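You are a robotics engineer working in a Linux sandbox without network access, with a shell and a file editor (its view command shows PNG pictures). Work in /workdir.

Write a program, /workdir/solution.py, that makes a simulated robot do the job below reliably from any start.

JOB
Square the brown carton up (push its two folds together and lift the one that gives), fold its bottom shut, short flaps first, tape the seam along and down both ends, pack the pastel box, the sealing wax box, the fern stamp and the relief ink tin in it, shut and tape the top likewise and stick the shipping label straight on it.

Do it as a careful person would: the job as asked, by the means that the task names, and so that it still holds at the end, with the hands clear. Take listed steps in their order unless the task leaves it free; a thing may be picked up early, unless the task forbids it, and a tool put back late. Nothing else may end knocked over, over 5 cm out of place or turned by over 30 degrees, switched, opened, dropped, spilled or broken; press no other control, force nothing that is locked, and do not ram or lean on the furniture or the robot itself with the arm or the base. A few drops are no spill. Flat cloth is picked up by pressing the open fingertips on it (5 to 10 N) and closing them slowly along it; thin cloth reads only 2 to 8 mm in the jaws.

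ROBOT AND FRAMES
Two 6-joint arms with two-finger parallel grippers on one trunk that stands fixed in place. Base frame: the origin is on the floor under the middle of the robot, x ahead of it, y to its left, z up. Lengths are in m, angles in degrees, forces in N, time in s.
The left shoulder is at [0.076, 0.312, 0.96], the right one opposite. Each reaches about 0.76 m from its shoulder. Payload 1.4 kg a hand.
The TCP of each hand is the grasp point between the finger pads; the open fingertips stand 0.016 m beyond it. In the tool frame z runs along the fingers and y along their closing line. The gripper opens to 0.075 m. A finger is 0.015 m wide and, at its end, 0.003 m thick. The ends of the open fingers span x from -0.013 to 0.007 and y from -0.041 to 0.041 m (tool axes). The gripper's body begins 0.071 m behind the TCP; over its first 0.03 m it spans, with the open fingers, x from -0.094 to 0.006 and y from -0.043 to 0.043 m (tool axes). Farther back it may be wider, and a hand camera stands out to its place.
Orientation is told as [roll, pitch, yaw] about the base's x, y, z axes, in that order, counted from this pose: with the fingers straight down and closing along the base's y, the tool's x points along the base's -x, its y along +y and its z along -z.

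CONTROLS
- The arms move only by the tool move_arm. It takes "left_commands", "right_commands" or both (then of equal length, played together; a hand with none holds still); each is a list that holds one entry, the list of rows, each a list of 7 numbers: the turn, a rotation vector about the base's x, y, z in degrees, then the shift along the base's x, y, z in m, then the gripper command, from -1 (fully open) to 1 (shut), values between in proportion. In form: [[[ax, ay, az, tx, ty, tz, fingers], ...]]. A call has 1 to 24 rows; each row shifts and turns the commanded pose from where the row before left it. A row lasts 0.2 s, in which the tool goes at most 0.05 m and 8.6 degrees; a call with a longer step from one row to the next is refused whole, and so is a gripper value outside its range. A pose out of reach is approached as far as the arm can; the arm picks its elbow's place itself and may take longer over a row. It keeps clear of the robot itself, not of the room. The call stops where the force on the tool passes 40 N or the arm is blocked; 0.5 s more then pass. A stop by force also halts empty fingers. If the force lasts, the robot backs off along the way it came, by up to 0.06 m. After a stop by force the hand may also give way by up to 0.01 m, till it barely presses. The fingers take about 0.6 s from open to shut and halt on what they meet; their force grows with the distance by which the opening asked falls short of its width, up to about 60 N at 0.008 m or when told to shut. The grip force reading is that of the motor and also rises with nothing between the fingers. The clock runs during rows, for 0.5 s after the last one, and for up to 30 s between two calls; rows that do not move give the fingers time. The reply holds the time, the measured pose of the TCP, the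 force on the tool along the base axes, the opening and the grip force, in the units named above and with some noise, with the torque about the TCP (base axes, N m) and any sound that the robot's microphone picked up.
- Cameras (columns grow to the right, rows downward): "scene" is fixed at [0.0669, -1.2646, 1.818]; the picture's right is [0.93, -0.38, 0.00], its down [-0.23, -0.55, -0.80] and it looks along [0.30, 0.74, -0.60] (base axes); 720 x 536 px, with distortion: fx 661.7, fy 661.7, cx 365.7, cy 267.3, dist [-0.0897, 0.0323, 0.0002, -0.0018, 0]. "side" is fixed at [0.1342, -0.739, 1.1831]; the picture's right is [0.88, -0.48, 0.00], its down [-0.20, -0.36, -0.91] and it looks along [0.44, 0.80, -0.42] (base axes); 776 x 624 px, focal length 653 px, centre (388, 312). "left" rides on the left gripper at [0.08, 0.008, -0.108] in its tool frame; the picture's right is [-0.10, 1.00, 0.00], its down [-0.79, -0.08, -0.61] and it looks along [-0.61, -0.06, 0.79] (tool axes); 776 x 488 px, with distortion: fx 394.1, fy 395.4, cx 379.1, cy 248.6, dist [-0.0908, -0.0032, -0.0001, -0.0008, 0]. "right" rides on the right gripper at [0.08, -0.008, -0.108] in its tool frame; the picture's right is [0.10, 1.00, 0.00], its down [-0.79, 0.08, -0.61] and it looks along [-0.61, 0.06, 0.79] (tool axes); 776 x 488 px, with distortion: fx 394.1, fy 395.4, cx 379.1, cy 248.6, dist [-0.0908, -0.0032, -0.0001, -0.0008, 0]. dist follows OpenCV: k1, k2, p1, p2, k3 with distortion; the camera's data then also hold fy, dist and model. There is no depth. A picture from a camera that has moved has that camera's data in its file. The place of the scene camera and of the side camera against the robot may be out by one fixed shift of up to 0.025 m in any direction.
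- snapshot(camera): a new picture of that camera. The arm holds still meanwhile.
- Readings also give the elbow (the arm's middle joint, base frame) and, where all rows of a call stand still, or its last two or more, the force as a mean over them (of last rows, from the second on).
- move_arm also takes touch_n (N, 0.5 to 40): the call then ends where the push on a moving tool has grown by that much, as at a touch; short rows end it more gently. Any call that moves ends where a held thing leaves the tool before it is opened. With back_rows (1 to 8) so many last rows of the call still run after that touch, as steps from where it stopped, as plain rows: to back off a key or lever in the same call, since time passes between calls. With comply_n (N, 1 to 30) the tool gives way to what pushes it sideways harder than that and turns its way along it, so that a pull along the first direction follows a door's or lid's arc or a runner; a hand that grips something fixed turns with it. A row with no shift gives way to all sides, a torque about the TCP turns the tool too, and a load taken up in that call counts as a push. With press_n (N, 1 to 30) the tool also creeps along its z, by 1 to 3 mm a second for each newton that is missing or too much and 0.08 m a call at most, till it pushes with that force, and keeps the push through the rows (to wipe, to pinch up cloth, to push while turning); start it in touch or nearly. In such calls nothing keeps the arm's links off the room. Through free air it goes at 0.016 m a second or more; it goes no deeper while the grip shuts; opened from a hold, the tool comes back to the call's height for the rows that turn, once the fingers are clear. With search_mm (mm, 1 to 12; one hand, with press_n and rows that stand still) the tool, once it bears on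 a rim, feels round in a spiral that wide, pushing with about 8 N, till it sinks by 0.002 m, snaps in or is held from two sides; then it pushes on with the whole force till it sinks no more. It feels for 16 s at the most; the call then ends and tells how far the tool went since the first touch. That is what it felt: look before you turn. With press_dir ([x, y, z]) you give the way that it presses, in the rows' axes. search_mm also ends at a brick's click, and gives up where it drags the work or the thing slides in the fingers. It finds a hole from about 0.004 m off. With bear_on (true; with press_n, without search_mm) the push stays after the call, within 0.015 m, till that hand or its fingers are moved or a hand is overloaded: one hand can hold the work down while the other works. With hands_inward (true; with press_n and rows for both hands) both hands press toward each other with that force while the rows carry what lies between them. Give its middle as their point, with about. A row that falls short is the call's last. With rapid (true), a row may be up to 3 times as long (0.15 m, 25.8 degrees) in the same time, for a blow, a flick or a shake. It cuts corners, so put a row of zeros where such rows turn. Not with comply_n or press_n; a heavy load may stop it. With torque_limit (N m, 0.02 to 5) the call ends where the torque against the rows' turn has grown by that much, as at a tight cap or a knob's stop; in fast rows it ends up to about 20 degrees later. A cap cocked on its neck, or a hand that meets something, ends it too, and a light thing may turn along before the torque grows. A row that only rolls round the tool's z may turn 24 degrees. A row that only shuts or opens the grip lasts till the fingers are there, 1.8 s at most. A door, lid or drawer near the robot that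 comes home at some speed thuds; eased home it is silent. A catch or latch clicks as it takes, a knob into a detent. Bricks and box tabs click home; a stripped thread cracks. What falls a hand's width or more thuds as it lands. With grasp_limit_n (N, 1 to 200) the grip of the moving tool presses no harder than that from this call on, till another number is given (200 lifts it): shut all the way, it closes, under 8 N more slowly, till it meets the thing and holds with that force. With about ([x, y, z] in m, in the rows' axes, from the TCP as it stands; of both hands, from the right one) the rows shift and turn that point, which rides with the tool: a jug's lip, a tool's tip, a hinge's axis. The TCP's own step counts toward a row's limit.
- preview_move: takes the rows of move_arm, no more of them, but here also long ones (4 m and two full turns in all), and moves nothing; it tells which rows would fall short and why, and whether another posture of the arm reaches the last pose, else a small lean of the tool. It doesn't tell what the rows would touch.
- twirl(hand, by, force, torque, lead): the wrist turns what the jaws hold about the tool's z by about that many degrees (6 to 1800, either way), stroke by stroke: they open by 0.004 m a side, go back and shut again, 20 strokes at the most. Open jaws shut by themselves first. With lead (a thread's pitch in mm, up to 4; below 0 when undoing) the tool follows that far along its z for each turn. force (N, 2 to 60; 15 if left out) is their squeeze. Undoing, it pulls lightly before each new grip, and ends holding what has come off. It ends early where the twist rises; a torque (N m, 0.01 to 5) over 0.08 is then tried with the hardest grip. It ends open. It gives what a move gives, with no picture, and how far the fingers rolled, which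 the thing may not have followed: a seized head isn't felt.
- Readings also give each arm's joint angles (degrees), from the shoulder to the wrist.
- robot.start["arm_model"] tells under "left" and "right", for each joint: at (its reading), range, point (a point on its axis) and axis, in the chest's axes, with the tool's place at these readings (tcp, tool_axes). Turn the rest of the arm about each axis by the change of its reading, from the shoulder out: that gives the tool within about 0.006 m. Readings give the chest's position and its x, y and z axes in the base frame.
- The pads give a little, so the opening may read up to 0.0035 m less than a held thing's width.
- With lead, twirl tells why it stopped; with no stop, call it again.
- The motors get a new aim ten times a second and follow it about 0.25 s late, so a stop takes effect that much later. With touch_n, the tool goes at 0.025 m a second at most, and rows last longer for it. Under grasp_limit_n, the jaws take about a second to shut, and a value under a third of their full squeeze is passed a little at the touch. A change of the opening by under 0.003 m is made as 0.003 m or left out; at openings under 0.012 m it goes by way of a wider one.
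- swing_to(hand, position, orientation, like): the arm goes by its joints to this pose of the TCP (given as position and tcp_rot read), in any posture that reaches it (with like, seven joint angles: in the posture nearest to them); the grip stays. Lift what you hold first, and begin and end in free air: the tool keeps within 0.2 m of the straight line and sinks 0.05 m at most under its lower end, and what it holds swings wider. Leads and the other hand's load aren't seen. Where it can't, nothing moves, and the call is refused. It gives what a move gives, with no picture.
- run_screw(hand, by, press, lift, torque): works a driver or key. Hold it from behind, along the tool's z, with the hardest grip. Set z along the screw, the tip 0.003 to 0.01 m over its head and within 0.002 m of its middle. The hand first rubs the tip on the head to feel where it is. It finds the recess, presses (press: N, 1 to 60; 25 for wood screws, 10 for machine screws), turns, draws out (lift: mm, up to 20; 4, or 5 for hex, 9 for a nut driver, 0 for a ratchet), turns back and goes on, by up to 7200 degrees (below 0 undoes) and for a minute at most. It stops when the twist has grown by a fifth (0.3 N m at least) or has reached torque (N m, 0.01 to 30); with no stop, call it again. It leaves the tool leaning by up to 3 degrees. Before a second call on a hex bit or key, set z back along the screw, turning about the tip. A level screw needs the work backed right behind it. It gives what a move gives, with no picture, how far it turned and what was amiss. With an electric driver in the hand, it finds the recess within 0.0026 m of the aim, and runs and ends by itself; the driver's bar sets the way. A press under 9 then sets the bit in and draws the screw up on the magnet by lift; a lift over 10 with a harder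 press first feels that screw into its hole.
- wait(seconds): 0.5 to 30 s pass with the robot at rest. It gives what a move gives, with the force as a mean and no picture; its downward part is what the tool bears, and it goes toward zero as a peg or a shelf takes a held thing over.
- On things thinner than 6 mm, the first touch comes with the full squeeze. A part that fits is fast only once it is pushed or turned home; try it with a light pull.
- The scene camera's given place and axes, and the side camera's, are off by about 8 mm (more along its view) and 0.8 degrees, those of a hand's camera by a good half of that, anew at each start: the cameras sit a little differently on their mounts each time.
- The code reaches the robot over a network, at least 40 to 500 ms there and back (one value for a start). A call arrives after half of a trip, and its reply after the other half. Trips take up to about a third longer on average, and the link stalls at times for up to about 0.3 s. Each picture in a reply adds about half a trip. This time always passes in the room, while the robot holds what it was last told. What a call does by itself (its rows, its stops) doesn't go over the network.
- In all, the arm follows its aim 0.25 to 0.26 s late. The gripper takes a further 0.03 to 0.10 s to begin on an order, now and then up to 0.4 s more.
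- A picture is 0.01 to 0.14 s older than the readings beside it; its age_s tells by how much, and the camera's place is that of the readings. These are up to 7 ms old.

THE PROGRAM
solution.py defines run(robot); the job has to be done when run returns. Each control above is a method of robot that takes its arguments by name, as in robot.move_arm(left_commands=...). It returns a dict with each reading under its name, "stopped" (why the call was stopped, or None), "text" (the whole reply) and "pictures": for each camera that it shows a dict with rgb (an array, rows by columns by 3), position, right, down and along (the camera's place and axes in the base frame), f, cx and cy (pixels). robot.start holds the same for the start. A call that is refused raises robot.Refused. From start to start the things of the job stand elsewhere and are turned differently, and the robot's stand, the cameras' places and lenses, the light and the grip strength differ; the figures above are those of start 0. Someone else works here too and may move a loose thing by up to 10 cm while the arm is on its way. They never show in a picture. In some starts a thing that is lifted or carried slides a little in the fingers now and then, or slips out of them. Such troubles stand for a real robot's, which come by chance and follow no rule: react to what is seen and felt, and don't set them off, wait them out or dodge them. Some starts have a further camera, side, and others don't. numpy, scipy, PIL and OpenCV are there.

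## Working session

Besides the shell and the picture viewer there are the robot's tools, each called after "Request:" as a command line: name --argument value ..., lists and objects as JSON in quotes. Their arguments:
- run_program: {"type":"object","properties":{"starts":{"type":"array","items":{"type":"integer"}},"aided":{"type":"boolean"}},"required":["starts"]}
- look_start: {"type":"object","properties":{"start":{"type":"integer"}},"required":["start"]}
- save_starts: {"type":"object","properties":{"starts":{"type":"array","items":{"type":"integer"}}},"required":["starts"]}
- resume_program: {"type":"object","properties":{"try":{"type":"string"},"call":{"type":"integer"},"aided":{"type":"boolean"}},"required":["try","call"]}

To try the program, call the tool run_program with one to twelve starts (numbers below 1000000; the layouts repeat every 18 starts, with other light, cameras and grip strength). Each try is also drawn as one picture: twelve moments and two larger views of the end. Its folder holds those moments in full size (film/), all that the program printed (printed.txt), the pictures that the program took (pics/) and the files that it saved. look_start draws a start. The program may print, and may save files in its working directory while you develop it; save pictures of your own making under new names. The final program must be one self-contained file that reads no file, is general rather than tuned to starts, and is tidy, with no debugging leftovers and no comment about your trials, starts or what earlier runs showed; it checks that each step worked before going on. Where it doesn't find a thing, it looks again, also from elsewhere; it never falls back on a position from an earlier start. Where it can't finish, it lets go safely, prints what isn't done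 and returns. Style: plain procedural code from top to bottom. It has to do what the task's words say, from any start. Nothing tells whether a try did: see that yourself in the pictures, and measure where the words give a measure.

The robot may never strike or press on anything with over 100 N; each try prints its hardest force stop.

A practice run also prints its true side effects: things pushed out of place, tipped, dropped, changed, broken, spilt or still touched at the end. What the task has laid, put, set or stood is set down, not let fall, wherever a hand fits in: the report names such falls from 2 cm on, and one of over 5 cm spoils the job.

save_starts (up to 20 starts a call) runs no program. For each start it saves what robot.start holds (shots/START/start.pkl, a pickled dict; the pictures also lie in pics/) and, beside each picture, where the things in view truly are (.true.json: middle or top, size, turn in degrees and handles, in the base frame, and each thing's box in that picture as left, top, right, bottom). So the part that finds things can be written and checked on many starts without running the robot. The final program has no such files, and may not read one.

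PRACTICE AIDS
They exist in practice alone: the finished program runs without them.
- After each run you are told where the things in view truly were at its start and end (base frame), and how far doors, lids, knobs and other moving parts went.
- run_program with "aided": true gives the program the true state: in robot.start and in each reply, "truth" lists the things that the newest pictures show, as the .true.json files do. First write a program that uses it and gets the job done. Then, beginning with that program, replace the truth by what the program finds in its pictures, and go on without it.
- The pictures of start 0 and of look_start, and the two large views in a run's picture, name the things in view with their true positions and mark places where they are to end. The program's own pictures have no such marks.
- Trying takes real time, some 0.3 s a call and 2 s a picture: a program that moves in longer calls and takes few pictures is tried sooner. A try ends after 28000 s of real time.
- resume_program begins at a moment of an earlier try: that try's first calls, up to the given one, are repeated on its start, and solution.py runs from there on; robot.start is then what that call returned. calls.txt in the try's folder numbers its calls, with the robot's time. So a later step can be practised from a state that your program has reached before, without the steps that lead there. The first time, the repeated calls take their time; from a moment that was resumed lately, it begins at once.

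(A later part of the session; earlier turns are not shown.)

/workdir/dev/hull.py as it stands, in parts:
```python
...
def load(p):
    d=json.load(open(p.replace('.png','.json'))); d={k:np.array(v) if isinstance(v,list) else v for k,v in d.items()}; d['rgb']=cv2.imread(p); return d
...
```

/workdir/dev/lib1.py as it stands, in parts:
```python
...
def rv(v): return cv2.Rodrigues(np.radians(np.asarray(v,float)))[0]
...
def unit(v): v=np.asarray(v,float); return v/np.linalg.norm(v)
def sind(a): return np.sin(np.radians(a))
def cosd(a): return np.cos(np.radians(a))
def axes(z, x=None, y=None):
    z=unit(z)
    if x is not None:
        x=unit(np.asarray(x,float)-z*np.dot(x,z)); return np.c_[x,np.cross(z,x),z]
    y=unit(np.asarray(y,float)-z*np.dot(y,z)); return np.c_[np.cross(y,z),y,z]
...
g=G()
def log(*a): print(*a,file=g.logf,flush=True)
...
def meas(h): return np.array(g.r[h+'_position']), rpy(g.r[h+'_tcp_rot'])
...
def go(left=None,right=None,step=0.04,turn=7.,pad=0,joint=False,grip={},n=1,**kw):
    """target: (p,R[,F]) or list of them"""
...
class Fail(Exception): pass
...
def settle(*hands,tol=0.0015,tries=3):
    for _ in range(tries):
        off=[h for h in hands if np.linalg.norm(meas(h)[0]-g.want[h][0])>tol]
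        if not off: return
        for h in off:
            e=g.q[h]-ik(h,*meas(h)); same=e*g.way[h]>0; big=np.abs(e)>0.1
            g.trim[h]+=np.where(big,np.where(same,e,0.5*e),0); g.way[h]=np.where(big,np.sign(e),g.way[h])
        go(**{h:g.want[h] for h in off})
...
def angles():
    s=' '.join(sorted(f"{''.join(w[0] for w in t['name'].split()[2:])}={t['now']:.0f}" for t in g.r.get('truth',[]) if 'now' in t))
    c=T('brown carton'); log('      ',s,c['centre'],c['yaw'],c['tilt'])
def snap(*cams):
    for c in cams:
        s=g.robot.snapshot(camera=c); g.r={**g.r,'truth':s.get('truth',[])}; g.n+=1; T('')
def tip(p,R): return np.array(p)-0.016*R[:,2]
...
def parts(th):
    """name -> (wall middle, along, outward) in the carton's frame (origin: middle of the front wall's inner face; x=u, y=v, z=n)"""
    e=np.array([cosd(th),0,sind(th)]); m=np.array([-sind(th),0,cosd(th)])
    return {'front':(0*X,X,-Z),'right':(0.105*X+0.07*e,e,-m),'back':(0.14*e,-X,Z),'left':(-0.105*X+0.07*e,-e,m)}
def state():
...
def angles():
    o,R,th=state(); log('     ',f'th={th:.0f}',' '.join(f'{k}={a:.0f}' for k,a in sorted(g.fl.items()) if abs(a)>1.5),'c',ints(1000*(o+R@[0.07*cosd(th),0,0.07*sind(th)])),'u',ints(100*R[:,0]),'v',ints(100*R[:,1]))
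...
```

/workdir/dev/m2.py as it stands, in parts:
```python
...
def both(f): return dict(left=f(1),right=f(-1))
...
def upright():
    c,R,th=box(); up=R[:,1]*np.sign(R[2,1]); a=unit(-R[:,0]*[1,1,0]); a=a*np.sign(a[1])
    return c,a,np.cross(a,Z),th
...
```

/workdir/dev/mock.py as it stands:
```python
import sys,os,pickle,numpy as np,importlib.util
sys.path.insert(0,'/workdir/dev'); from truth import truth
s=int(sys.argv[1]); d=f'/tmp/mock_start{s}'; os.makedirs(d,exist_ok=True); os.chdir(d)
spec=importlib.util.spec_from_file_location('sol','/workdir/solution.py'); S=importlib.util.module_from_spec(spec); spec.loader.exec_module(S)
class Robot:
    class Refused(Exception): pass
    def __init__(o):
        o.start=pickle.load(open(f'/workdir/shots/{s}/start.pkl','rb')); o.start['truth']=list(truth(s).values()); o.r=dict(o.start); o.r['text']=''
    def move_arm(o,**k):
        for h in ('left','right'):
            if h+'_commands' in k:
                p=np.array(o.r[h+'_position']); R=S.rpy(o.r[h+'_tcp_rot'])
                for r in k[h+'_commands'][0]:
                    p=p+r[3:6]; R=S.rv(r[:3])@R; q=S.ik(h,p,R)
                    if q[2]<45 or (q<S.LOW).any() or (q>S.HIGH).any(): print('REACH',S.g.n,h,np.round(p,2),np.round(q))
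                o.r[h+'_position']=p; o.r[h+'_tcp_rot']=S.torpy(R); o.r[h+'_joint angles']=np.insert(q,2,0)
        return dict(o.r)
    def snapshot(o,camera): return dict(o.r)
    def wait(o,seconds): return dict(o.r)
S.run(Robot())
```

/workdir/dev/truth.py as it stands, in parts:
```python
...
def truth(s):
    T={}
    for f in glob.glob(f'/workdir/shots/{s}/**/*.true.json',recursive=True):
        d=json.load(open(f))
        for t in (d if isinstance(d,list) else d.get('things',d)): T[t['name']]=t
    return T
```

View /workdir/view/b.jpg

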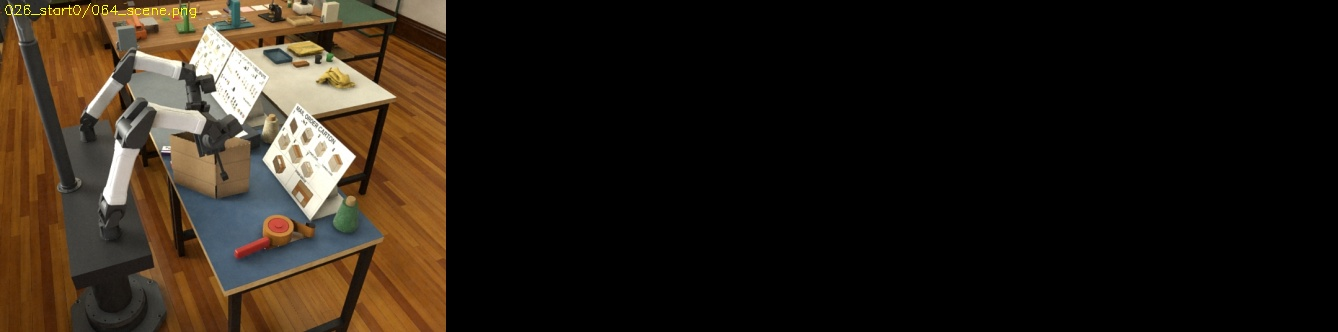

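```bash
cd /workdir; grep -n " 85.1 s" runs/026_start0/calls.txt; cat > dev/e16.py <<'E'
def main():
    c,a,f,th=upright(); o,Rc,th=state(); m=Rc@parts(th)['left'][2]; m=unit(m*[1,1,0]); w=0.03
    def push(s,d,F=0,side=0):
        R=axes(-Z*cosd(55)-s*m*sind(55),x=s*m); n=s*m
        return tip(c+0.0997*Z+s*0.1068*a+(0.0065-d)*n+s*side*f,R),R,-F*n
    go(**both(lambda s:[(push(s,-0.03)[0]+0.03*Z,push(s,0)[1]),push(s,-0.012)]),grip={'left':1-w/0.0375,'right':1-w/0.0375},joint=True); settle('left','right')
    for d in np.arange(-0.004,0.05,0.006):
        go(**both(lambda s:push(s,d)),step=0.002)
        o,Rc,th=state(); cc=o+Rc@[0.07*cosd(th),0,0.07*sind(th)]; e=Rc@parts(th)['right'][1]
        log('    slip',[round(1000*(meas(h)[0]+0.016*meas(h)[1][:,2]-cc+s*0.1068*Rc[:,0])@e,1) for s,h in ((1,'left'),(-1,'right'))],'walls',round(np.degrees(np.arctan2(e[1],e[0]))),'hands',round(np.degrees(np.arctan2(-m[0],m[1])))); angles()
        if abs(d-0.008)<0.001: snap('left','right')
        if th<65: break
E
cat dev/lib1.py dev/m2.py dev/e16.py > solution.py
cat > dev/lg <<'E'
#!/bin/bash
# one line per move, without positions unless $2 is given
r=${1:-$(ls -d /workdir/runs/* | tail -1)}; [ "$r" = . ] && r=$(ls -d /workdir/runs/* | tail -1); echo $r
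if [ -z "$2" ]; then P='s/([LR]) [-0-9,]+ /\1 /g'; else P=''; fi
sed -E "s/np.float64//g; s/ v [-0-9,]+//; s/ w[0-9.]+//g; $P" $r/log.txt | awk '/^t[0-9]/{printf "\n%s",$0;next}{sub(/^ +/," ");printf "%s",$0}'; echo
E
```

```text
43:43 85.1 s move_arm
```

Request:
resume_program --try "026_start0" --call 43 --aided true

```text
start 0: the program ran to its end; ended at 86 s after 1 calls; force stops 0; side effects: none; picture: runs/027_start0/film.png
truly, at the start (base frame, m): brown carton middle [0.54, -0.063, 0.722], turned -111.0 degrees; pastel box middle [0.405, 0.252, 0.731], turned -26.0 degrees; brown carton inside top [0.498, -0.047, 0.793], turned -111.0 degrees; sealing wax box middle [0.414, 0.148, 0.73], turned -4.0 degrees; fern stamp middle [0.572, 0.229, 0.732], turned -149.0 degrees; relief ink tin middle [0.535, 0.124, 0.737], turned 62.0 degrees; shipping label middle [0.703, 0.185, 0.795], turned -78.0 degrees; brown carton back bottom flap middle [0.409, -0.163, 0.731], turned to 0.0 degrees (shut 90.0, open 0.0); brown carton front bottom flap middle [0.459, -0.032, 0.722], turned to 0.0 degrees (shut 90.0, open 0.0); brown carton right bottom flap middle [0.4, -0.197, 0.724], turned to -0.0 degrees (shut 90.0, open 0.0); brown carton left bottom flap middle [0.476, -0.001, 0.728], turned to 0.0 degrees (shut 90.0, open 0.0); brown carton back wall middle [0.489, -0.194, 0.731], turned to 178.0 degrees (shut 90.0, open 0.0); brown carton right wall middle [0.477, -0.227, 0.724], turned to 2.0 degrees (shut 90.0, open 0.0); brown carton left wall middle [0.553, -0.031, 0.728], turned to 2.0 degrees (shut 90.0, open 0.0); brown carton back top flap middle [0.57, -0.225, 0.731], turned to 0.0 degrees (shut 90.0, open 0.0); brown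 carton right top flap middle [0.554, -0.256, 0.724], turned to -0.0 degrees (shut 90.0, open 0.0)
truly, at the end (base frame, m): brown carton middle [0.409, -0.015, 0.841], turned -95.0 degrees; pastel box middle [0.405, 0.252, 0.731], turned -26.0 degrees; brown carton inside top [0.481, -0.022, 0.886], turned -95.0 degrees; sealing wax box middle [0.414, 0.148, 0.73], turned -4.0 degrees; fern stamp middle [0.572, 0.229, 0.732], turned -149.0 degrees; relief ink tin middle [0.551, 0.148, 0.737], turned 62.0 degrees; shipping label middle [0.703, 0.185, 0.795], turned -78.0 degrees; brown carton back bottom flap middle [0.546, -0.056, 0.928], turned to 1.5 degrees (shut 90.0, open 0.0); brown carton left bottom flap middle [0.488, 0.07, 0.924], turned to 1.3 degrees (shut 90.0, open 0.0); brown carton front bottom flap middle [0.409, -0.015, 0.928], turned to 0.3 degrees (shut 90.0, open 0.0); brown carton back wall middle [0.547, -0.056, 0.841], turned to 101.4 degrees (shut 90.0, open 0.0); brown carton right bottom flap middle [0.468, -0.141, 0.924], turned to 1.4 degrees (shut 90.0, open 0.0); brown carton left wall middle [0.489, 0.071, 0.841], turned to 78.6 degrees (shut 90.0, open 0.0); brown carton right wall middle [0.468, -0.142, 0.841], turned to 78.6 degrees (shut 90.0, open 0.0); brown carton back top flap middle [0.547, -0.056, 0.755], turned to -0.2 degrees (shut 90.0, open 0.0); brown carton left top flap middle [0.489, 0.071, 0.759], turned to 0.0 degrees (shut 90.0, open 0.0)
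truly, parts that move: brown carton back bottom flap turns from 90 (shut) to 0 (open) degrees: 0 at the start, -4.2 to 4.4 on the way, 1.5 at the end; brown carton front bottom flap turns from 90 (shut) to 0 (open) degrees: 0 at the start, -1.3 to 0.3 on the way, 0.3 at the end; brown carton right bottom flap turns from 90 (shut) to 0 (open) degrees: -0 at the start, -0.1 to 5.7 on the way, 1.4 at the end; brown carton left bottom flap turns from 90 (shut) to 0 (open) degrees: 0 at the start, 0 to 3.2 on the way, 1.3 at the end; brown carton back wall turns from 90 (shut) to 0 (open) degrees: 178 at the start, 45 to 178 on the way, 101.4 at the end; brown carton right wall turns from 90 (shut) to 0 (open) degrees: 2 at the start, 2 to 135 on the way, 78.6 at the end; brown carton left wall turns from 90 (shut) to 0 (open) degrees: 2 at the start, 2 to 135 on the way, 78.6 at the end; brown carton back top flap turns from 90 (shut) to 0 (open) degrees: 0 at the start, -0.2 to 0 on the way, -0.2 at the end
```

```bash
cd /workdir; dev/lg; dev/pics "" 0.8 2 2
```

```text
/workdir/runs/027_start0
resumed /workdir/runs/026_start0/hist.pkl 85.1 85.1 WARN ('left', array([   9.,   66.,   13.,  113.,   35., -104.]))FAIL reach
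```

View /workdir/view/b.jpg

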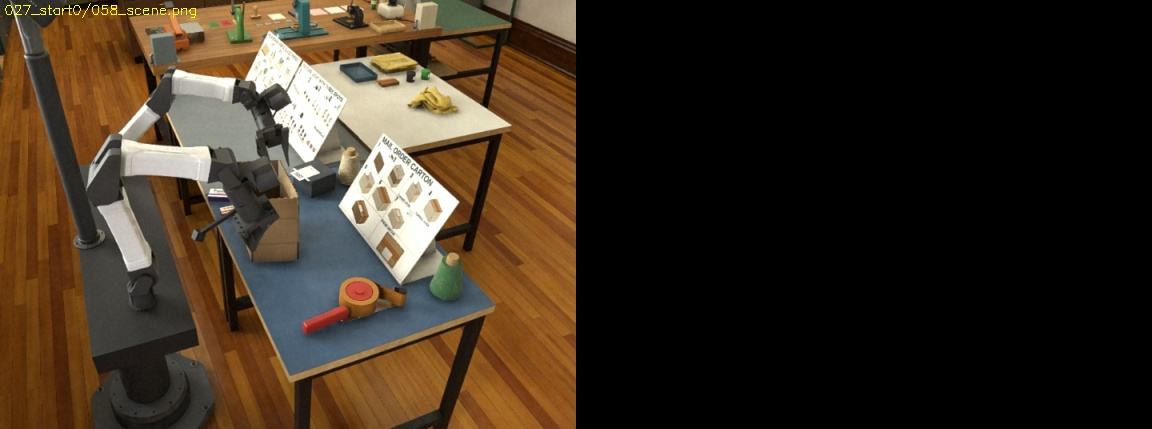

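```bash
cd /workdir; python3 - <<'E'
s=open('dev/mock.py').read()
s=s.replace("s=int(sys.argv[1]);","RUN=sys.argv[1] if 'start' in sys.argv[1] else None; s=int(sys.argv[1].split('start')[-1]);")
s=s.replace("o.start=pickle.load(open(f'/workdir/shots/{s}/start.pkl','rb')); o.start['truth']=list(truth(s).values());","""if RUN:
            t=float([l.split()[1] for l in open(f'/workdir/runs/{RUN}/calls.txt') if l.split()[0]==sys.argv[2]][0])
            o.start=min(pickle.load(open(f'/workdir/runs/{RUN}/hist.pkl','rb')),key=lambda e:abs(e[0]['t']-t))[0]
        else: o.start=pickle.load(open(f'/workdir/shots/{s}/start.pkl','rb')); o.start['truth']=list(truth(s).values())
       """)
s=s.replace("if q[2]<45 or (q<S.LOW).any() or (q>S.HIGH).any(): print('REACH',S.g.n,h,np.round(p,2),np.round(q))","pass")
s+="\nprint(''.join(l for l in open('log.txt') if any(k in l for k in ('WARN','FAIL','fit','NO M','note'))),'calls',S.g.n)\n"
open('dev/mock.py','w').write(s)
E
cat > dev/e17.py <<'E'
def padfold(seq,w=0.022):
    c,a,f,th=upright(); psi=np.degrees(np.arctan2(f[1],f[0])); o,Rc,th=state(); e=unit(Rc@parts(th)['right'][1]*[1,1,0]); e*=np.sign(e@f); m=np.cross(Z,e)
    rad=0.056
    def push(s,ang,gap=0,up=0,F=0):
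        k=np.clip(1-ang/40,0,1); mm=unit(a+(m-a)*k); ee=np.cross(mm,Z)
        r=Z*cosd(ang)-s*mm*sind(ang); n=s*mm*cosd(ang)+Z*sind(ang); lean=np.interp(ang,(20,90),(42,28))
        R=rv(-s*ee*np.interp(ang,(0,90),(8,20)))@axes(-Z*cosd(lean)+ee*sind(lean),y=mm)
        pt=c+0.0467*Z+s*0.1068*a+0.015*ee+rad*r+(0.00175+gap)*n+up*Z
        return pt-R@[0,s*w/2,0.016],R,-F*n
    grip={'left':1-w/0.0375,'right':1-w/0.0375}
    go(**both(lambda s:[push(s,0,0.008,0.045)]),grip=grip,joint=True); settle('left','right',tol=0.003)
    go(**both(lambda s:push(s,0,0.008)),step=0.01); angles()
    last=0
    for an,M,*wait in seq:
        k=max(1,int(abs(an-last)/10))
        go(**both(lambda s:[push(s,x,F=M*min(1,x/20)/rad) for x in np.linspace(last,an,k+1)[1:]]),step=0.008,n=2); angles(); last=an
        if wait: g.r=g.robot.wait(seconds=wait[0]); log(' wait',wait); angles()
        if abs(g.th-90)>25: raise Fail('sheared')
        if an==60: snap('side')
    go(**both(lambda s:push(s,last,0.01,0.04)),step=0.02); angles(); snap('side')
def main():
    padfold([(8,.4),(16,.4),(25,.45),(40,.45),(60,.45),(80,.45),(100,.45),(70,.1),(45,0),(80,.3),(100,.45,10),(70,.1),(50,0,5),(100,.4),(115,.45,10),(80,.1),(55,0)])
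E
cat dev/lib1.py dev/m2.py dev/e17.py > solution.py; python3 dev/mock.py 026_start0 43
```

```text
 calls 68
```

Request:
resume_program --try "026_start0" --call 43 --aided true

```text
start 0: the program ran to its end; ended at 108 s after 13 calls; force stops 0; side effects: order carton left bottom is still touched; picture: runs/028_start0/film.png
truly, at the start (base frame, m): brown carton middle [0.54, -0.063, 0.722], turned -111.0 degrees; pastel box middle [0.405, 0.252, 0.731], turned -26.0 degrees; brown carton inside top [0.498, -0.047, 0.793], turned -111.0 degrees; sealing wax box middle [0.414, 0.148, 0.73], turned -4.0 degrees; fern stamp middle [0.572, 0.229, 0.732], turned -149.0 degrees; relief ink tin middle [0.535, 0.124, 0.737], turned 62.0 degrees; shipping label middle [0.703, 0.185, 0.795], turned -78.0 degrees; brown carton back bottom flap middle [0.409, -0.163, 0.731], turned to 0.0 degrees (shut 90.0, open 0.0); brown carton front bottom flap middle [0.459, -0.032, 0.722], turned to 0.0 degrees (shut 90.0, open 0.0); brown carton right bottom flap middle [0.4, -0.197, 0.724], turned to -0.0 degrees (shut 90.0, open 0.0); brown carton left bottom flap middle [0.476, -0.001, 0.728], turned to 0.0 degrees (shut 90.0, open 0.0); brown carton back wall middle [0.489, -0.194, 0.731], turned to 178.0 degrees (shut 90.0, open 0.0); brown carton right wall middle [0.477, -0.227, 0.724], turned to 2.0 degrees (shut 90.0, open 0.0); brown carton left wall middle [0.553, -0.031, 0.728], turned to 2.0 degrees (shut 90.0, open 0.0); brown carton back top flap middle [0.57, -0.225, 0.731], turned to 0.0 degrees (shut 90.0, open 0.0); brown carton right top flap middle [0.554, -0.256, 0.724], turned to -0.0 degrees (shut 90.0, open 0.0)
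truly, at the end (base frame, m): brown carton middle [0.416, -0.053, 0.841], turned -97.0 degrees; pastel box middle [0.405, 0.252, 0.731], turned -26.0 degrees; brown carton inside top [0.487, -0.061, 0.886], turned -97.0 degrees; sealing wax box middle [0.414, 0.148, 0.73], turned -4.0 degrees; shipping label middle [0.703, 0.185, 0.795], turned -78.0 degrees; brown carton left bottom flap middle [0.498, 0.032, 0.922], turned to 17.4 degrees (shut 90.0, open 0.0); brown carton right bottom flap middle [0.479, -0.141, 0.909], turned to 54.2 degrees (shut 90.0, open 0.0); brown carton front bottom flap middle [0.415, -0.053, 0.928], turned to -1.4 degrees (shut 90.0, open 0.0); brown carton back bottom flap middle [0.559, -0.074, 0.928], turned to -1.4 degrees (shut 90.0, open 0.0); brown carton left wall middle [0.499, 0.043, 0.841], turned to 87.8 degrees (shut 90.0, open 0.0); brown carton right wall middle [0.475, -0.17, 0.841], turned to 87.8 degrees (shut 90.0, open 0.0); brown carton back wall middle [0.558, -0.074, 0.841], turned to 92.2 degrees (shut 90.0, open 0.0); brown carton right top flap middle [0.474, -0.17, 0.759], turned to -0.0 degrees (shut 90.0, open 0.0); brown carton front top flap middle [0.416, -0.053, 0.755], turned to 0.9 degrees (shut 90.0, open 0.0); brown carton back top flap middle [0.554, -0.074, 0.755], turned to 6.4 degrees (shut 90.0, open 0.0); label feeder middle [0.741, 0.193, 0.757], turned -78.0 degrees
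truly, parts that move: brown carton back bottom flap turns from 90 (shut) to 0 (open) degrees: 0 at the start, -2.7 to 1.5 on the way, -1.4 at the end; brown carton front bottom flap turns from 90 (shut) to 0 (open) degrees: 0 at the start, -2.5 to 0.3 on the way, -1.4 at the end; brown carton right bottom flap turns from 90 (shut) to 0 (open) degrees: -0 at the start, -0 to 101.3 on the way, 54.2 at the end; brown carton left bottom flap turns from 90 (shut) to 0 (open) degrees: 0 at the start, 0 to 33.5 on the way, 17.4 at the end; brown carton back wall turns from 90 (shut) to 0 (open) degrees: 178 at the start, 87.4 to 178 on the way, 92.2 at the end; brown carton right wall turns from 90 (shut) to 0 (open) degrees: 2 at the start, 2 to 92.6 on the way, 87.8 at the end; brown carton left wall turns from 90 (shut) to 0 (open) degrees: 2 at the start, 2 to 92.6 on the way, 87.8 at the end; brown carton back top flap turns from 90 (shut) to 0 (open) degrees: 0 at the start, -0.2 to 19.4 on the way, 6.4 at the end
```

```bash
cd /workdir; dev/lg; dev/pics "" 0.7 2 2
```

```text
/workdir/runs/028_start0
resumed /workdir/runs/026_start0/hist.pkl 85.1 85.1
t88.5 L e-1,1,0/0 F0,0,0 R e0,1,-3/0 F-1,0,1
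t90.6 L e-1,0,-1/0 F0,0,-1 R e-1,0,-2/0 F0,0,0 th=79 ft=2 c 478,-35,841 u -10,-100,0
t92.0 L e-1,-1,-2/1 F-1,-2,0 R e0,2,-3/1 F0,2,1 th=79 lb=6 rb=8 c 480,-33,841 u -9,-100,0
t93.5 L e-2,-1,-1/1 F-1,-5,-2 R e0,2,-4/1 F1,5,-1 th=79 lb=14 rb=17 c 479,-33,841 u -9,-100,0
t94.9 L e-6,-4,-2/2 F-1,-6,-3 R e-1,5,-5/1 F0,6,-1 th=80 bb=-3 fb=-2 ft=2 lb=29 rb=30 c 477,-33,841 u -10,-100,0
t96.3 L e-4,-2,3/1 F0,-6,-6 R e-7,4,-14/3 F-1,4,-1 th=88 lb=31 rb=57 c 475,-41,841 u -13,-99,0
t98.1 L e0,5,14/2 F2,-7,-12 R e-8,-2,-19/3 F-1,3,-3 th=92 bt=3 lb=34 rb=80 c 477,-45,841 u -13,-99,0
t100.8 L e10,11,30/5 F4,-7,-16 R e-3,-9,-13/3 F-1,2,-5 th=93 bt=10 ft=-6 lb=33 rb=91 c 486,-48,841 u -13,-99,0
t102.8 L e23,11,46/8 F4,-5,-18 R e8,-13,-7/3 F-3,0,-6 th=93 bt=19 ft=-12 lb=32 rb=101 c 499,-49,839 u -13,-99,0
t105.0 L e19,6,26/5 F0,-4,-6 R e-4,0,-8/1 F-1,0,0 th=93 bt=14 lb=31 rb=80 c 494,-52,840 u -13,-99,0 TEXT ['stopped in row 4 (left hand): the held thing left the tool; the commanded pose is now the measured one']
t107.1 L e10,-5,8/2 F0,0,0 R e0,2,-4/1 F0,0,0FAIL stopped in row 4 (left hand): the held thing left the tool; the commanded pose is now the measured one
```

View /workdir/view/b.jpg

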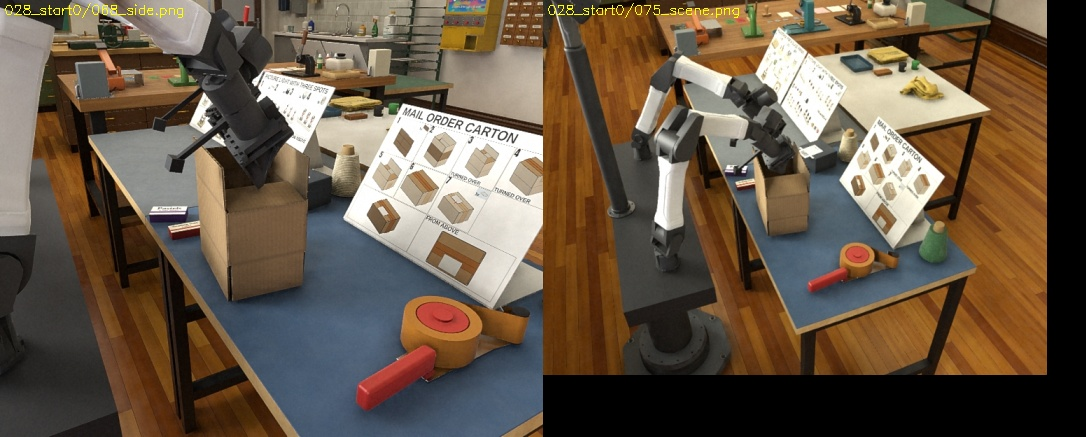

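```bash
cd /workdir; ls; ls dev; ls runs | tail -5
```

```text
dev
pics
runs
shots
solution.py
start0
view
cam.py
e1.py
e10.py
e11.py
e12.py
e13.py
e14.py
e15.py
e16.py
e17.py
e2.py
e3.py
e4.py
e5.py
e6.py
e7.py
e8.py
e9.py
fric.py
hull.py
lg
lg2
lib0.py
lib1.py
m1.py
m2.py
mock.py
pics
s1.py
sheet.py
truecam.py
truth.py
024_start0
025_start0
026_start0
027_start0
028_start0
```

```bash
cd /workdir; cat dev/lib1.py
```

```text
import numpy as np, cv2, copy, pickle, os, sys, time
from scipy.spatial.transform import Rotation as Ro
np.set_printoptions(precision=3, suppress=True, linewidth=170)
X,Y,Z=np.eye(3)
R0 = np.diag([-1., 1., -1.])
STIFF=np.array([80,80,80,10,10,10.]); LAG=np.array([0.25,0.85,0.5,0.62,0.52,0.4])
LOW=np.array([-148,-88,2,-88,2,-118.]); HIGH=np.array([173,118,175,88,178,118.])
def rpy(r): return Ro.from_euler('xyz', r, degrees=True).as_matrix() @ R0
def torpy(R): return Ro.from_matrix(R @ R0).as_euler('xyz', degrees=True)
def rv(v): return cv2.Rodrigues(np.radians(np.asarray(v,float)))[0]
def torv(R): return Ro.from_matrix(R).as_rotvec(degrees=True)
def unit(v): v=np.asarray(v,float); return v/np.linalg.norm(v)
def sind(a): return np.sin(np.radians(a))
def cosd(a): return np.cos(np.radians(a))
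def axes(z, x=None, y=None):
    z=unit(z)
    if x is not None:
        x=unit(np.asarray(x,float)-z*np.dot(x,z)); return np.c_[x,np.cross(z,x),z]
    y=unit(np.asarray(y,float)-z*np.dot(y,z)); return np.c_[np.cross(y,z),y,z]
def ik(hand, p, R):
    s = 1 if hand=='right' else -1
    W = p - 0.1664*R[:,2] - 0.044*R[:,0] - np.array([0.06, -0.3*s, 0.96])
    az = np.arctan2(W[1], W[0])
    e = np.array([np.cos(az), np.sin(az), 0]); n = np.array([-e[1], e[0], 0])
    z = R[:,2]
    sw = np.arcsin(np.clip(z@n,-1,1))
    pitch = np.arctan2(-z[2], z@e)
    u = np.cos(pitch)*e - np.sin(pitch)*Z
    dn = -np.sin(pitch)*e - np.cos(pitch)*Z
    roll = np.arctan2(R[:,1]@-dn, R[:,0]@dn)
    V = W - 0.074*u - 0.02*e
    r, h = V@e, V[2]; d = np.hypot(r,h); a, b = 0.264, np.hypot(.245,.06)
    c = (d*d-a*a-b*b)/(2*a*b)
    el = np.arccos(np.clip(c,-1,1))
    q2 = np.arctan2(r,h) - np.arctan2(b*np.sin(el), a+b*np.cos(el))
    q3 = el + np.arctan2(.06,.245)
    q4 = pitch - q2 - (q3-np.pi/2)
    return np.degrees([s*az, q2, q3, q4, np.pi/2 - s*sw, s*roll])
def chain(hand,q):
    s = 1 if hand=='right' else -1
    p=np.array([0.06,-0.3*s,0.96]); R=np.eye(3); P=[]; A=[]
    for ax,ang,link in ((s*Z,q[0],[.02,0,0]),(Y,q[1],[0,0,.264]),(Y,q[2]-90,[.245,0,.06]),(Y,q[3],[.074,0,0]),(-s*Z,q[4]-90,[0,0,0]),(s*X,q[5],[.1664,0,-.044])):
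        P.append(p); A.append(R@ax); R=R@rv(ax*ang); p=p+R@link
    return p, R@np.array([[0,0,1],[0,1,0],[-1,0,0.]]), np.array(P), np.array(A)
def fk(hand,q): return chain(hand,q)[:2]
def torque(hand,q,F,at):
    p,R,P,A=chain(hand,q); return np.cross(A,p+R@at-P)@F
def margin(q): return min((q-LOW).min(),(HIGH-q).min(),(q[2]-44)*0.7)
class G: pass
g=G()
def log(*a): print(*a,file=g.logf,flush=True)
def begin(robot):
    g.robot=robot; g.r=robot.start; g.cmd={}; g.want={}; g.grip={}; g.load={}; g.trim={}; g.way={}; g.q={}; g.hist=[]; g.seen={}; g.m={}; g.logf=open('log.txt','w'); g.n=0
    g.no=int(os.getcwd().split('start')[-1].split('_')[0])
    for h in ('left','right'):
        g.cmd[h]=meas(h); g.want[h]=(*meas(h),np.zeros(3)); g.grip[h]=max(-1.,1-2*g.r[h+'_grip_width']/0.075); g.load[h]=(0,np.zeros(3),np.zeros(3)); g.trim[h]=np.zeros(6); g.way[h]=np.zeros(6); g.q[h]=joints(h)
    if g.r['t']>0:
        import glob
        for f in sorted(glob.glob(f'/workdir/runs/*_start{g.no}/hist.pkl'),reverse=True):
            try: H=pickle.load(open(f,'rb'))
            except Exception: continue
            m=[e for e in H if abs(e[0]['t']-g.r['t'])<0.35 and all(np.abs(np.array(e[0][h+'_position'])-g.r[h+'_position']).max()<0.002 for h in g.cmd)]
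            if m:
                e=m[0]; g.cmd=dict(e[1]); g.load=dict(e[2])
                if len(e)>3: g.__dict__.update(e[3])
                log('resumed',f,e[0]['t'],g.r['t']); break
        else: log('NO MATCH')
def meas(h): return np.array(g.r[h+'_position']), rpy(g.r[h+'_tcp_rot'])
def joints(h): return np.delete(g.r[h+'_joint angles'],2)
def aim(h,p,R,F):
    q=ik(h,p,R); w,com,tipp=g.load[h]
    g.way[h]=np.clip(g.way[h]+(q-g.q[h])/0.12,-1,1); g.trim[h]*=np.exp(-np.abs(q-g.q[h]).max()/15); g.q[h]=q
    q=q+np.degrees((torque(h,q,w*Z,com)+torque(h,q,F,tipp))/STIFF)+g.trim[h]+LAG*g.way[h]
    if margin(q)<3: g.warn.append((h,np.round(q)))
    return fk(h,q)
def show(h,tag=''):
    p,R=meas(h); c,C,F=g.want[h]
    log(f"{tag} #{g.n} {h[0]} p={p} e={np.round((p-c)*1000)} {np.round(torv(R@C.T),1)} F={np.round(g.r[h+'_wrist_force'])} q={np.round(joints(h))} w={g.r[h+'_grip_width']}"+(f" STOP {g.r['stopped']}" if g.r['stopped'] else ''))
def send(poses,grips,**kw):
    """poses: hand -> list of commanded poses"""
    n=len(next(iter(poses.values()))); rows={h:[] for h in poses}
    last={h:g.cmd[h] for h in poses}
    for i in range(n):
        D={h:(torv(poses[h][i][1]@last[h][1].T),poses[h][i][0]-last[h][0]) for h in poses}
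        k=max(1,*[int(np.ceil(max(np.linalg.norm(d[0])/8.4,np.linalg.norm(d[1])/0.048))) for d in D.values()])
        for h in poses:
            rows[h]+=[[float(x) for x in (*(D[h][0]/k),*(D[h][1]/k),grips[h])]]*k; last[h]=poses[h][i]
    for i in range(0,len(rows[h]),24):
        g.r=g.robot.move_arm(**{h+'_commands':[rows[h][i:i+24]] for h in rows},**kw); g.n+=1
        extra=[l for l in g.r['text'].split('\n') if not l.startswith(('t:','left_','right_','chest','left joints allow','right joints allow'))]
        extra=[l[:150] for l in extra if not l.startswith('stops so far')]
        if extra: log('   TEXT',extra)
        if g.r['stopped']: break
    for h in poses:
        g.grip[h]=grips[h]; g.cmd[h]=meas(h) if g.r['stopped'] else last[h]
    g.hist.append(({k:v for k,v in g.r.items() if k not in('pictures','text')},dict(g.cmd),dict(g.load),copy.deepcopy({k:v for k,v in g.__dict__.items() if k in('want','grip','trim','way','q','n','m','seen','th')})))
    pickle.dump(g.hist,open('hist.pkl','wb'))
def go(left=None,right=None,step=0.04,turn=7.,pad=0,joint=False,grip={},n=1,**kw):
    """target: (p,R[,F]) or list of them"""
    T={h:(t if isinstance(t,list) else [t]) for h,t in (('left',left),('right',right)) if t is not None}
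    for h in grip: T.setdefault(h,[g.want[h]]*max([1]+[len(t) for t in T.values()]))
    poses={h:[] for h in T}; g.warn=[]
    for i in range(len(next(iter(T.values())))):
        E={}; k=n
        for h in T:
            t=T[h][i]; w=g.want[h]
            E[h]=(w[0] if t[0] is None else np.array(t[0],float), w[1] if t[1] is None else t[1], np.array(t[2],float) if len(t)>2 else np.zeros(3))
            k=max(k,int(np.ceil(max(np.linalg.norm(torv(E[h][1]@w[1].T))/turn,np.linalg.norm(E[h][0]-w[0])/step)-1e-6)))
        for h in T:
            w=g.want[h]; e=E[h]; d=torv(e[1]@w[1].T); qa,qb=ik(h,*w[:2]),ik(h,*e[:2])
            for s in np.arange(1,k+1)/k:
                p,R=fk(h,qa+s*(qb-qa)) if joint else (w[0]+s*(e[0]-w[0]),rv(d*s)@w[1])
                poses[h].append(aim(h,p,R,w[2]+s*(e[2]-w[2])))
            g.want[h]=e
    for h in T: poses[h]+=[poses[h][-1]]*pad
    if g.warn:
        w=min(g.warn,key=lambda w:margin(w[1])); log('   WARN',w)
        if margin(w[1])<-3: raise Fail('reach')
    send(poses,{h:grip.get(h,g.grip[h]) for h in T},**kw)
    log(f"t{g.r['t']:.1f} "+' '.join(brief(h) for h in T))
    if g.r['stopped'] and not kw: raise Fail(g.r['stopped'])
class Fail(Exception): pass
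def ints(v): return ','.join(str(int(round(x))) for x in v)
def brief(h):
    p,R=meas(h); c,C,F=g.want[h]; w=g.r[h+'_grip_width']
    return f"{h[0].upper()} {ints(p*1000)} e{ints((p-c)*1000)}/{np.linalg.norm(torv(R@C.T)):.0f} F{ints(force(h))}"+(f' w{w*1000:.1f}' if 0<w<0.07 else '')
def settle(*hands,tol=0.0015,tries=3):
    for _ in range(tries):
        off=[h for h in hands if np.linalg.norm(meas(h)[0]-g.want[h][0])>tol]
        if not off: return
        for h in off:
            e=g.q[h]-ik(h,*meas(h)); same=e*g.way[h]>0; big=np.abs(e)>0.1
            g.trim[h]+=np.where(big,np.where(same,e,0.5*e),0); g.way[h]=np.where(big,np.sign(e),g.way[h])
        go(**{h:g.want[h] for h in off})
def T(name):
    for t in g.r.get('truth',[]): g.seen[t['name']]=t
    return g.seen.get(name)
def angles():
    s=' '.join(sorted(f"{''.join(w[0] for w in t['name'].split()[2:])}={t['now']:.0f}" for t in g.r.get('truth',[]) if 'now' in t))
    c=T('brown carton'); log('      ',s,c['centre'],c['yaw'],c['tilt'])
def snap(*cams):
    for c in cams:
        s=g.robot.snapshot(camera=c); g.r={**g.r,'truth':s.get('truth',[])}; g.n+=1; T('')
def tip(p,R): return np.array(p)-0.016*R[:,2]
def look(eye,target,off=24,roll=0):
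    d=unit(np.array(target,float)-eye); y=unit(np.cross(Z,d)); y=rv(d*roll)@y; z=rv(y*off)@d; R=axes(z,y=y)
    return np.array(eye)-R@[0.08,0,-0.108],R
def best(h,cands,need=12):
    sc=[min(margin(ik(h,*c[:2])),need) for c in cands]; return cands[int(np.argmax(sc))]
from scipy.optimize import least_squares
def parts(th):
    """name -> (wall middle, along, outward) in the carton's frame (origin: middle of the front wall's inner face; x=u, y=v, z=n)"""
    e=np.array([cosd(th),0,sind(th)]); m=np.array([-sind(th),0,cosd(th)])
    return {'front':(0*X,X,-Z),'right':(0.105*X+0.07*e,e,-m),'back':(0.14*e,-X,Z),'left':(-0.105*X+0.07*e,-e,m)}
def state():
    tr=[t for t in g.r.get('truth',[]) if t['name'].startswith('brown carton') and 'centre' in t]
    w=[t['now'] if 'back' not in t['name'] else 180-t['now'] for t in tr if t['name'].endswith('wall')]
    th=np.mean(w) if w else g.th; g.th=th; W=parts(th); L=[]; M=[]; g.fl={}
    for t in tr:
        k=t['name'].split()[2:] or ['front','wall']; c,a,o=W[k[0]]; c=c+0.00175*o
        if k[1]=='wall':
            L.append(c); M.append(t['centre'])
            if 'axis' in t: L.append(c-0.1*Y); M.append(np.array(t['centre'])+0.1*np.array(t['axis']))
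        else:
            s=Y if k[1]=='top' else -Y; p=c+s*(0.0507 if k[0] in('front','back') else 0.0467); g.fl[k[0][0]+k[1][0]]=t['now']
            L+=[p,p+0.0356*(s*cosd(t['now'])-o*sind(t['now']))]; M+=[t['pivot'],t['centre']]
    L=np.array(L); M=np.array(M); R=Ro.align_vectors(M-M.mean(0),L-L.mean(0))[0].as_matrix()
    return M.mean(0)-R@L.mean(0),R,th
def angles():
    o,R,th=state(); log('     ',f'th={th:.0f}',' '.join(f'{k}={a:.0f}' for k,a in sorted(g.fl.items()) if abs(a)>1.5),'c',ints(1000*(o+R@[0.07*cosd(th),0,0.07*sind(th)])),'u',ints(100*R[:,0]),'v',ints(100*R[:,1]))
def carton():
    o,R,th=state(); u=unit(R[:,0]*[1,1,0]); o[2]=0.72
    return o-0.105*u,o+0.105*u,u,np.cross(Z,u)
def hull(w=0,dense=False):
    P=[]; zs=(-0.068,-0.055,-0.04,-0.02,0.016)
    for z in (np.arange(0.016,-0.06,-0.003) if dense else (0.016,0.008,0,-0.01,-0.02,-0.03,-0.04,-0.048,-0.055,-0.068)):
        x0=np.interp(z,zs,(-0.094,-0.094,-0.065,-0.038,-0.008)); t=np.interp(z,zs,(0.027,0.027,0.02,0.011,0.003))
        for s in (-1,1):
            for x in np.linspace(x0,0.007,2+int(-x0/0.02)): P+=[(x,s*w/2,z),(x,s*(w/2+t*(1 if x>-0.03 else 0.6)),z)]
    if dense: return np.array(P)
    P+=[(x,y,z) for x in (-0.094,-0.06,-0.03,0.006) for y in (-0.043,-0.02,0.02,0.043) for z in (-0.071,-0.101)]
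    P+=[(-0.044+0.031*cosd(a),0.031*sind(a),z) for a in range(0,360,45) for z in (-0.125,-0.15,-0.175,-0.2)]
    P+=[(0.085+a,y,-0.113+b) for a,b in ((0.016,0),(-0.016,0),(0,0.016),(0,-0.016)) for y in (-0.03,0,0.03)]+[(x,0,-0.118) for x in (0,0.025,0.05)]
    return np.array(P)
def force(h):
    """force that the hand exerts at its working point, from the joints' give"""
    q=joints(h); w,com,at=g.load[h]; p,R,P,A=chain(h,q); J=np.cross(A,p+R@at-P)
    tau=np.radians(ik(h,*g.cmd[h])-q-LAG*g.way[h]*0.7)*STIFF-torque(h,q,w*Z,com); W=1/(np.radians(LAG)*STIFF)
    return np.linalg.lstsq(J*W[:,None],tau*W,rcond=None)[0]
def sdf(P,c,R,half):
    d=np.abs((P-c)@R)-half; return np.linalg.norm(np.maximum(d,0),axis=-1)+np.minimum(d.max(-1),0)
def panels(o,R,th=90,fl={}):
    out={}
    for k,(c,a,n) in parts(th).items():
        c=c+0.00175*n; L=0.105 if k in('front','back') else 0.07; h=0.0507 if L>0.1 else 0.0467
        out[k]=(o+R@c,R@np.c_[a,Y,n],np.array([L,h,0.00175]))
        for e,s in (('t',Y),('b',-Y)):
            an=fl.get(k[0]+e,0); r=s*cosd(an)-n*sind(an)
            out[k[0]+e]=(o+R@(c+s*h+0.0356*r),R@np.c_[a,r,np.cross(a,r)],np.array([L-0.0035,0.0356,0.00175]))
    return out
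def run(robot):
    begin(robot)
    for h in g.load:
        if not g.load[h][0]: g.load[h]=(0,np.zeros(3),np.array([0,0,0.014]))
    try: main()
    except Fail as e: log('FAIL',e); snap('scene')
```

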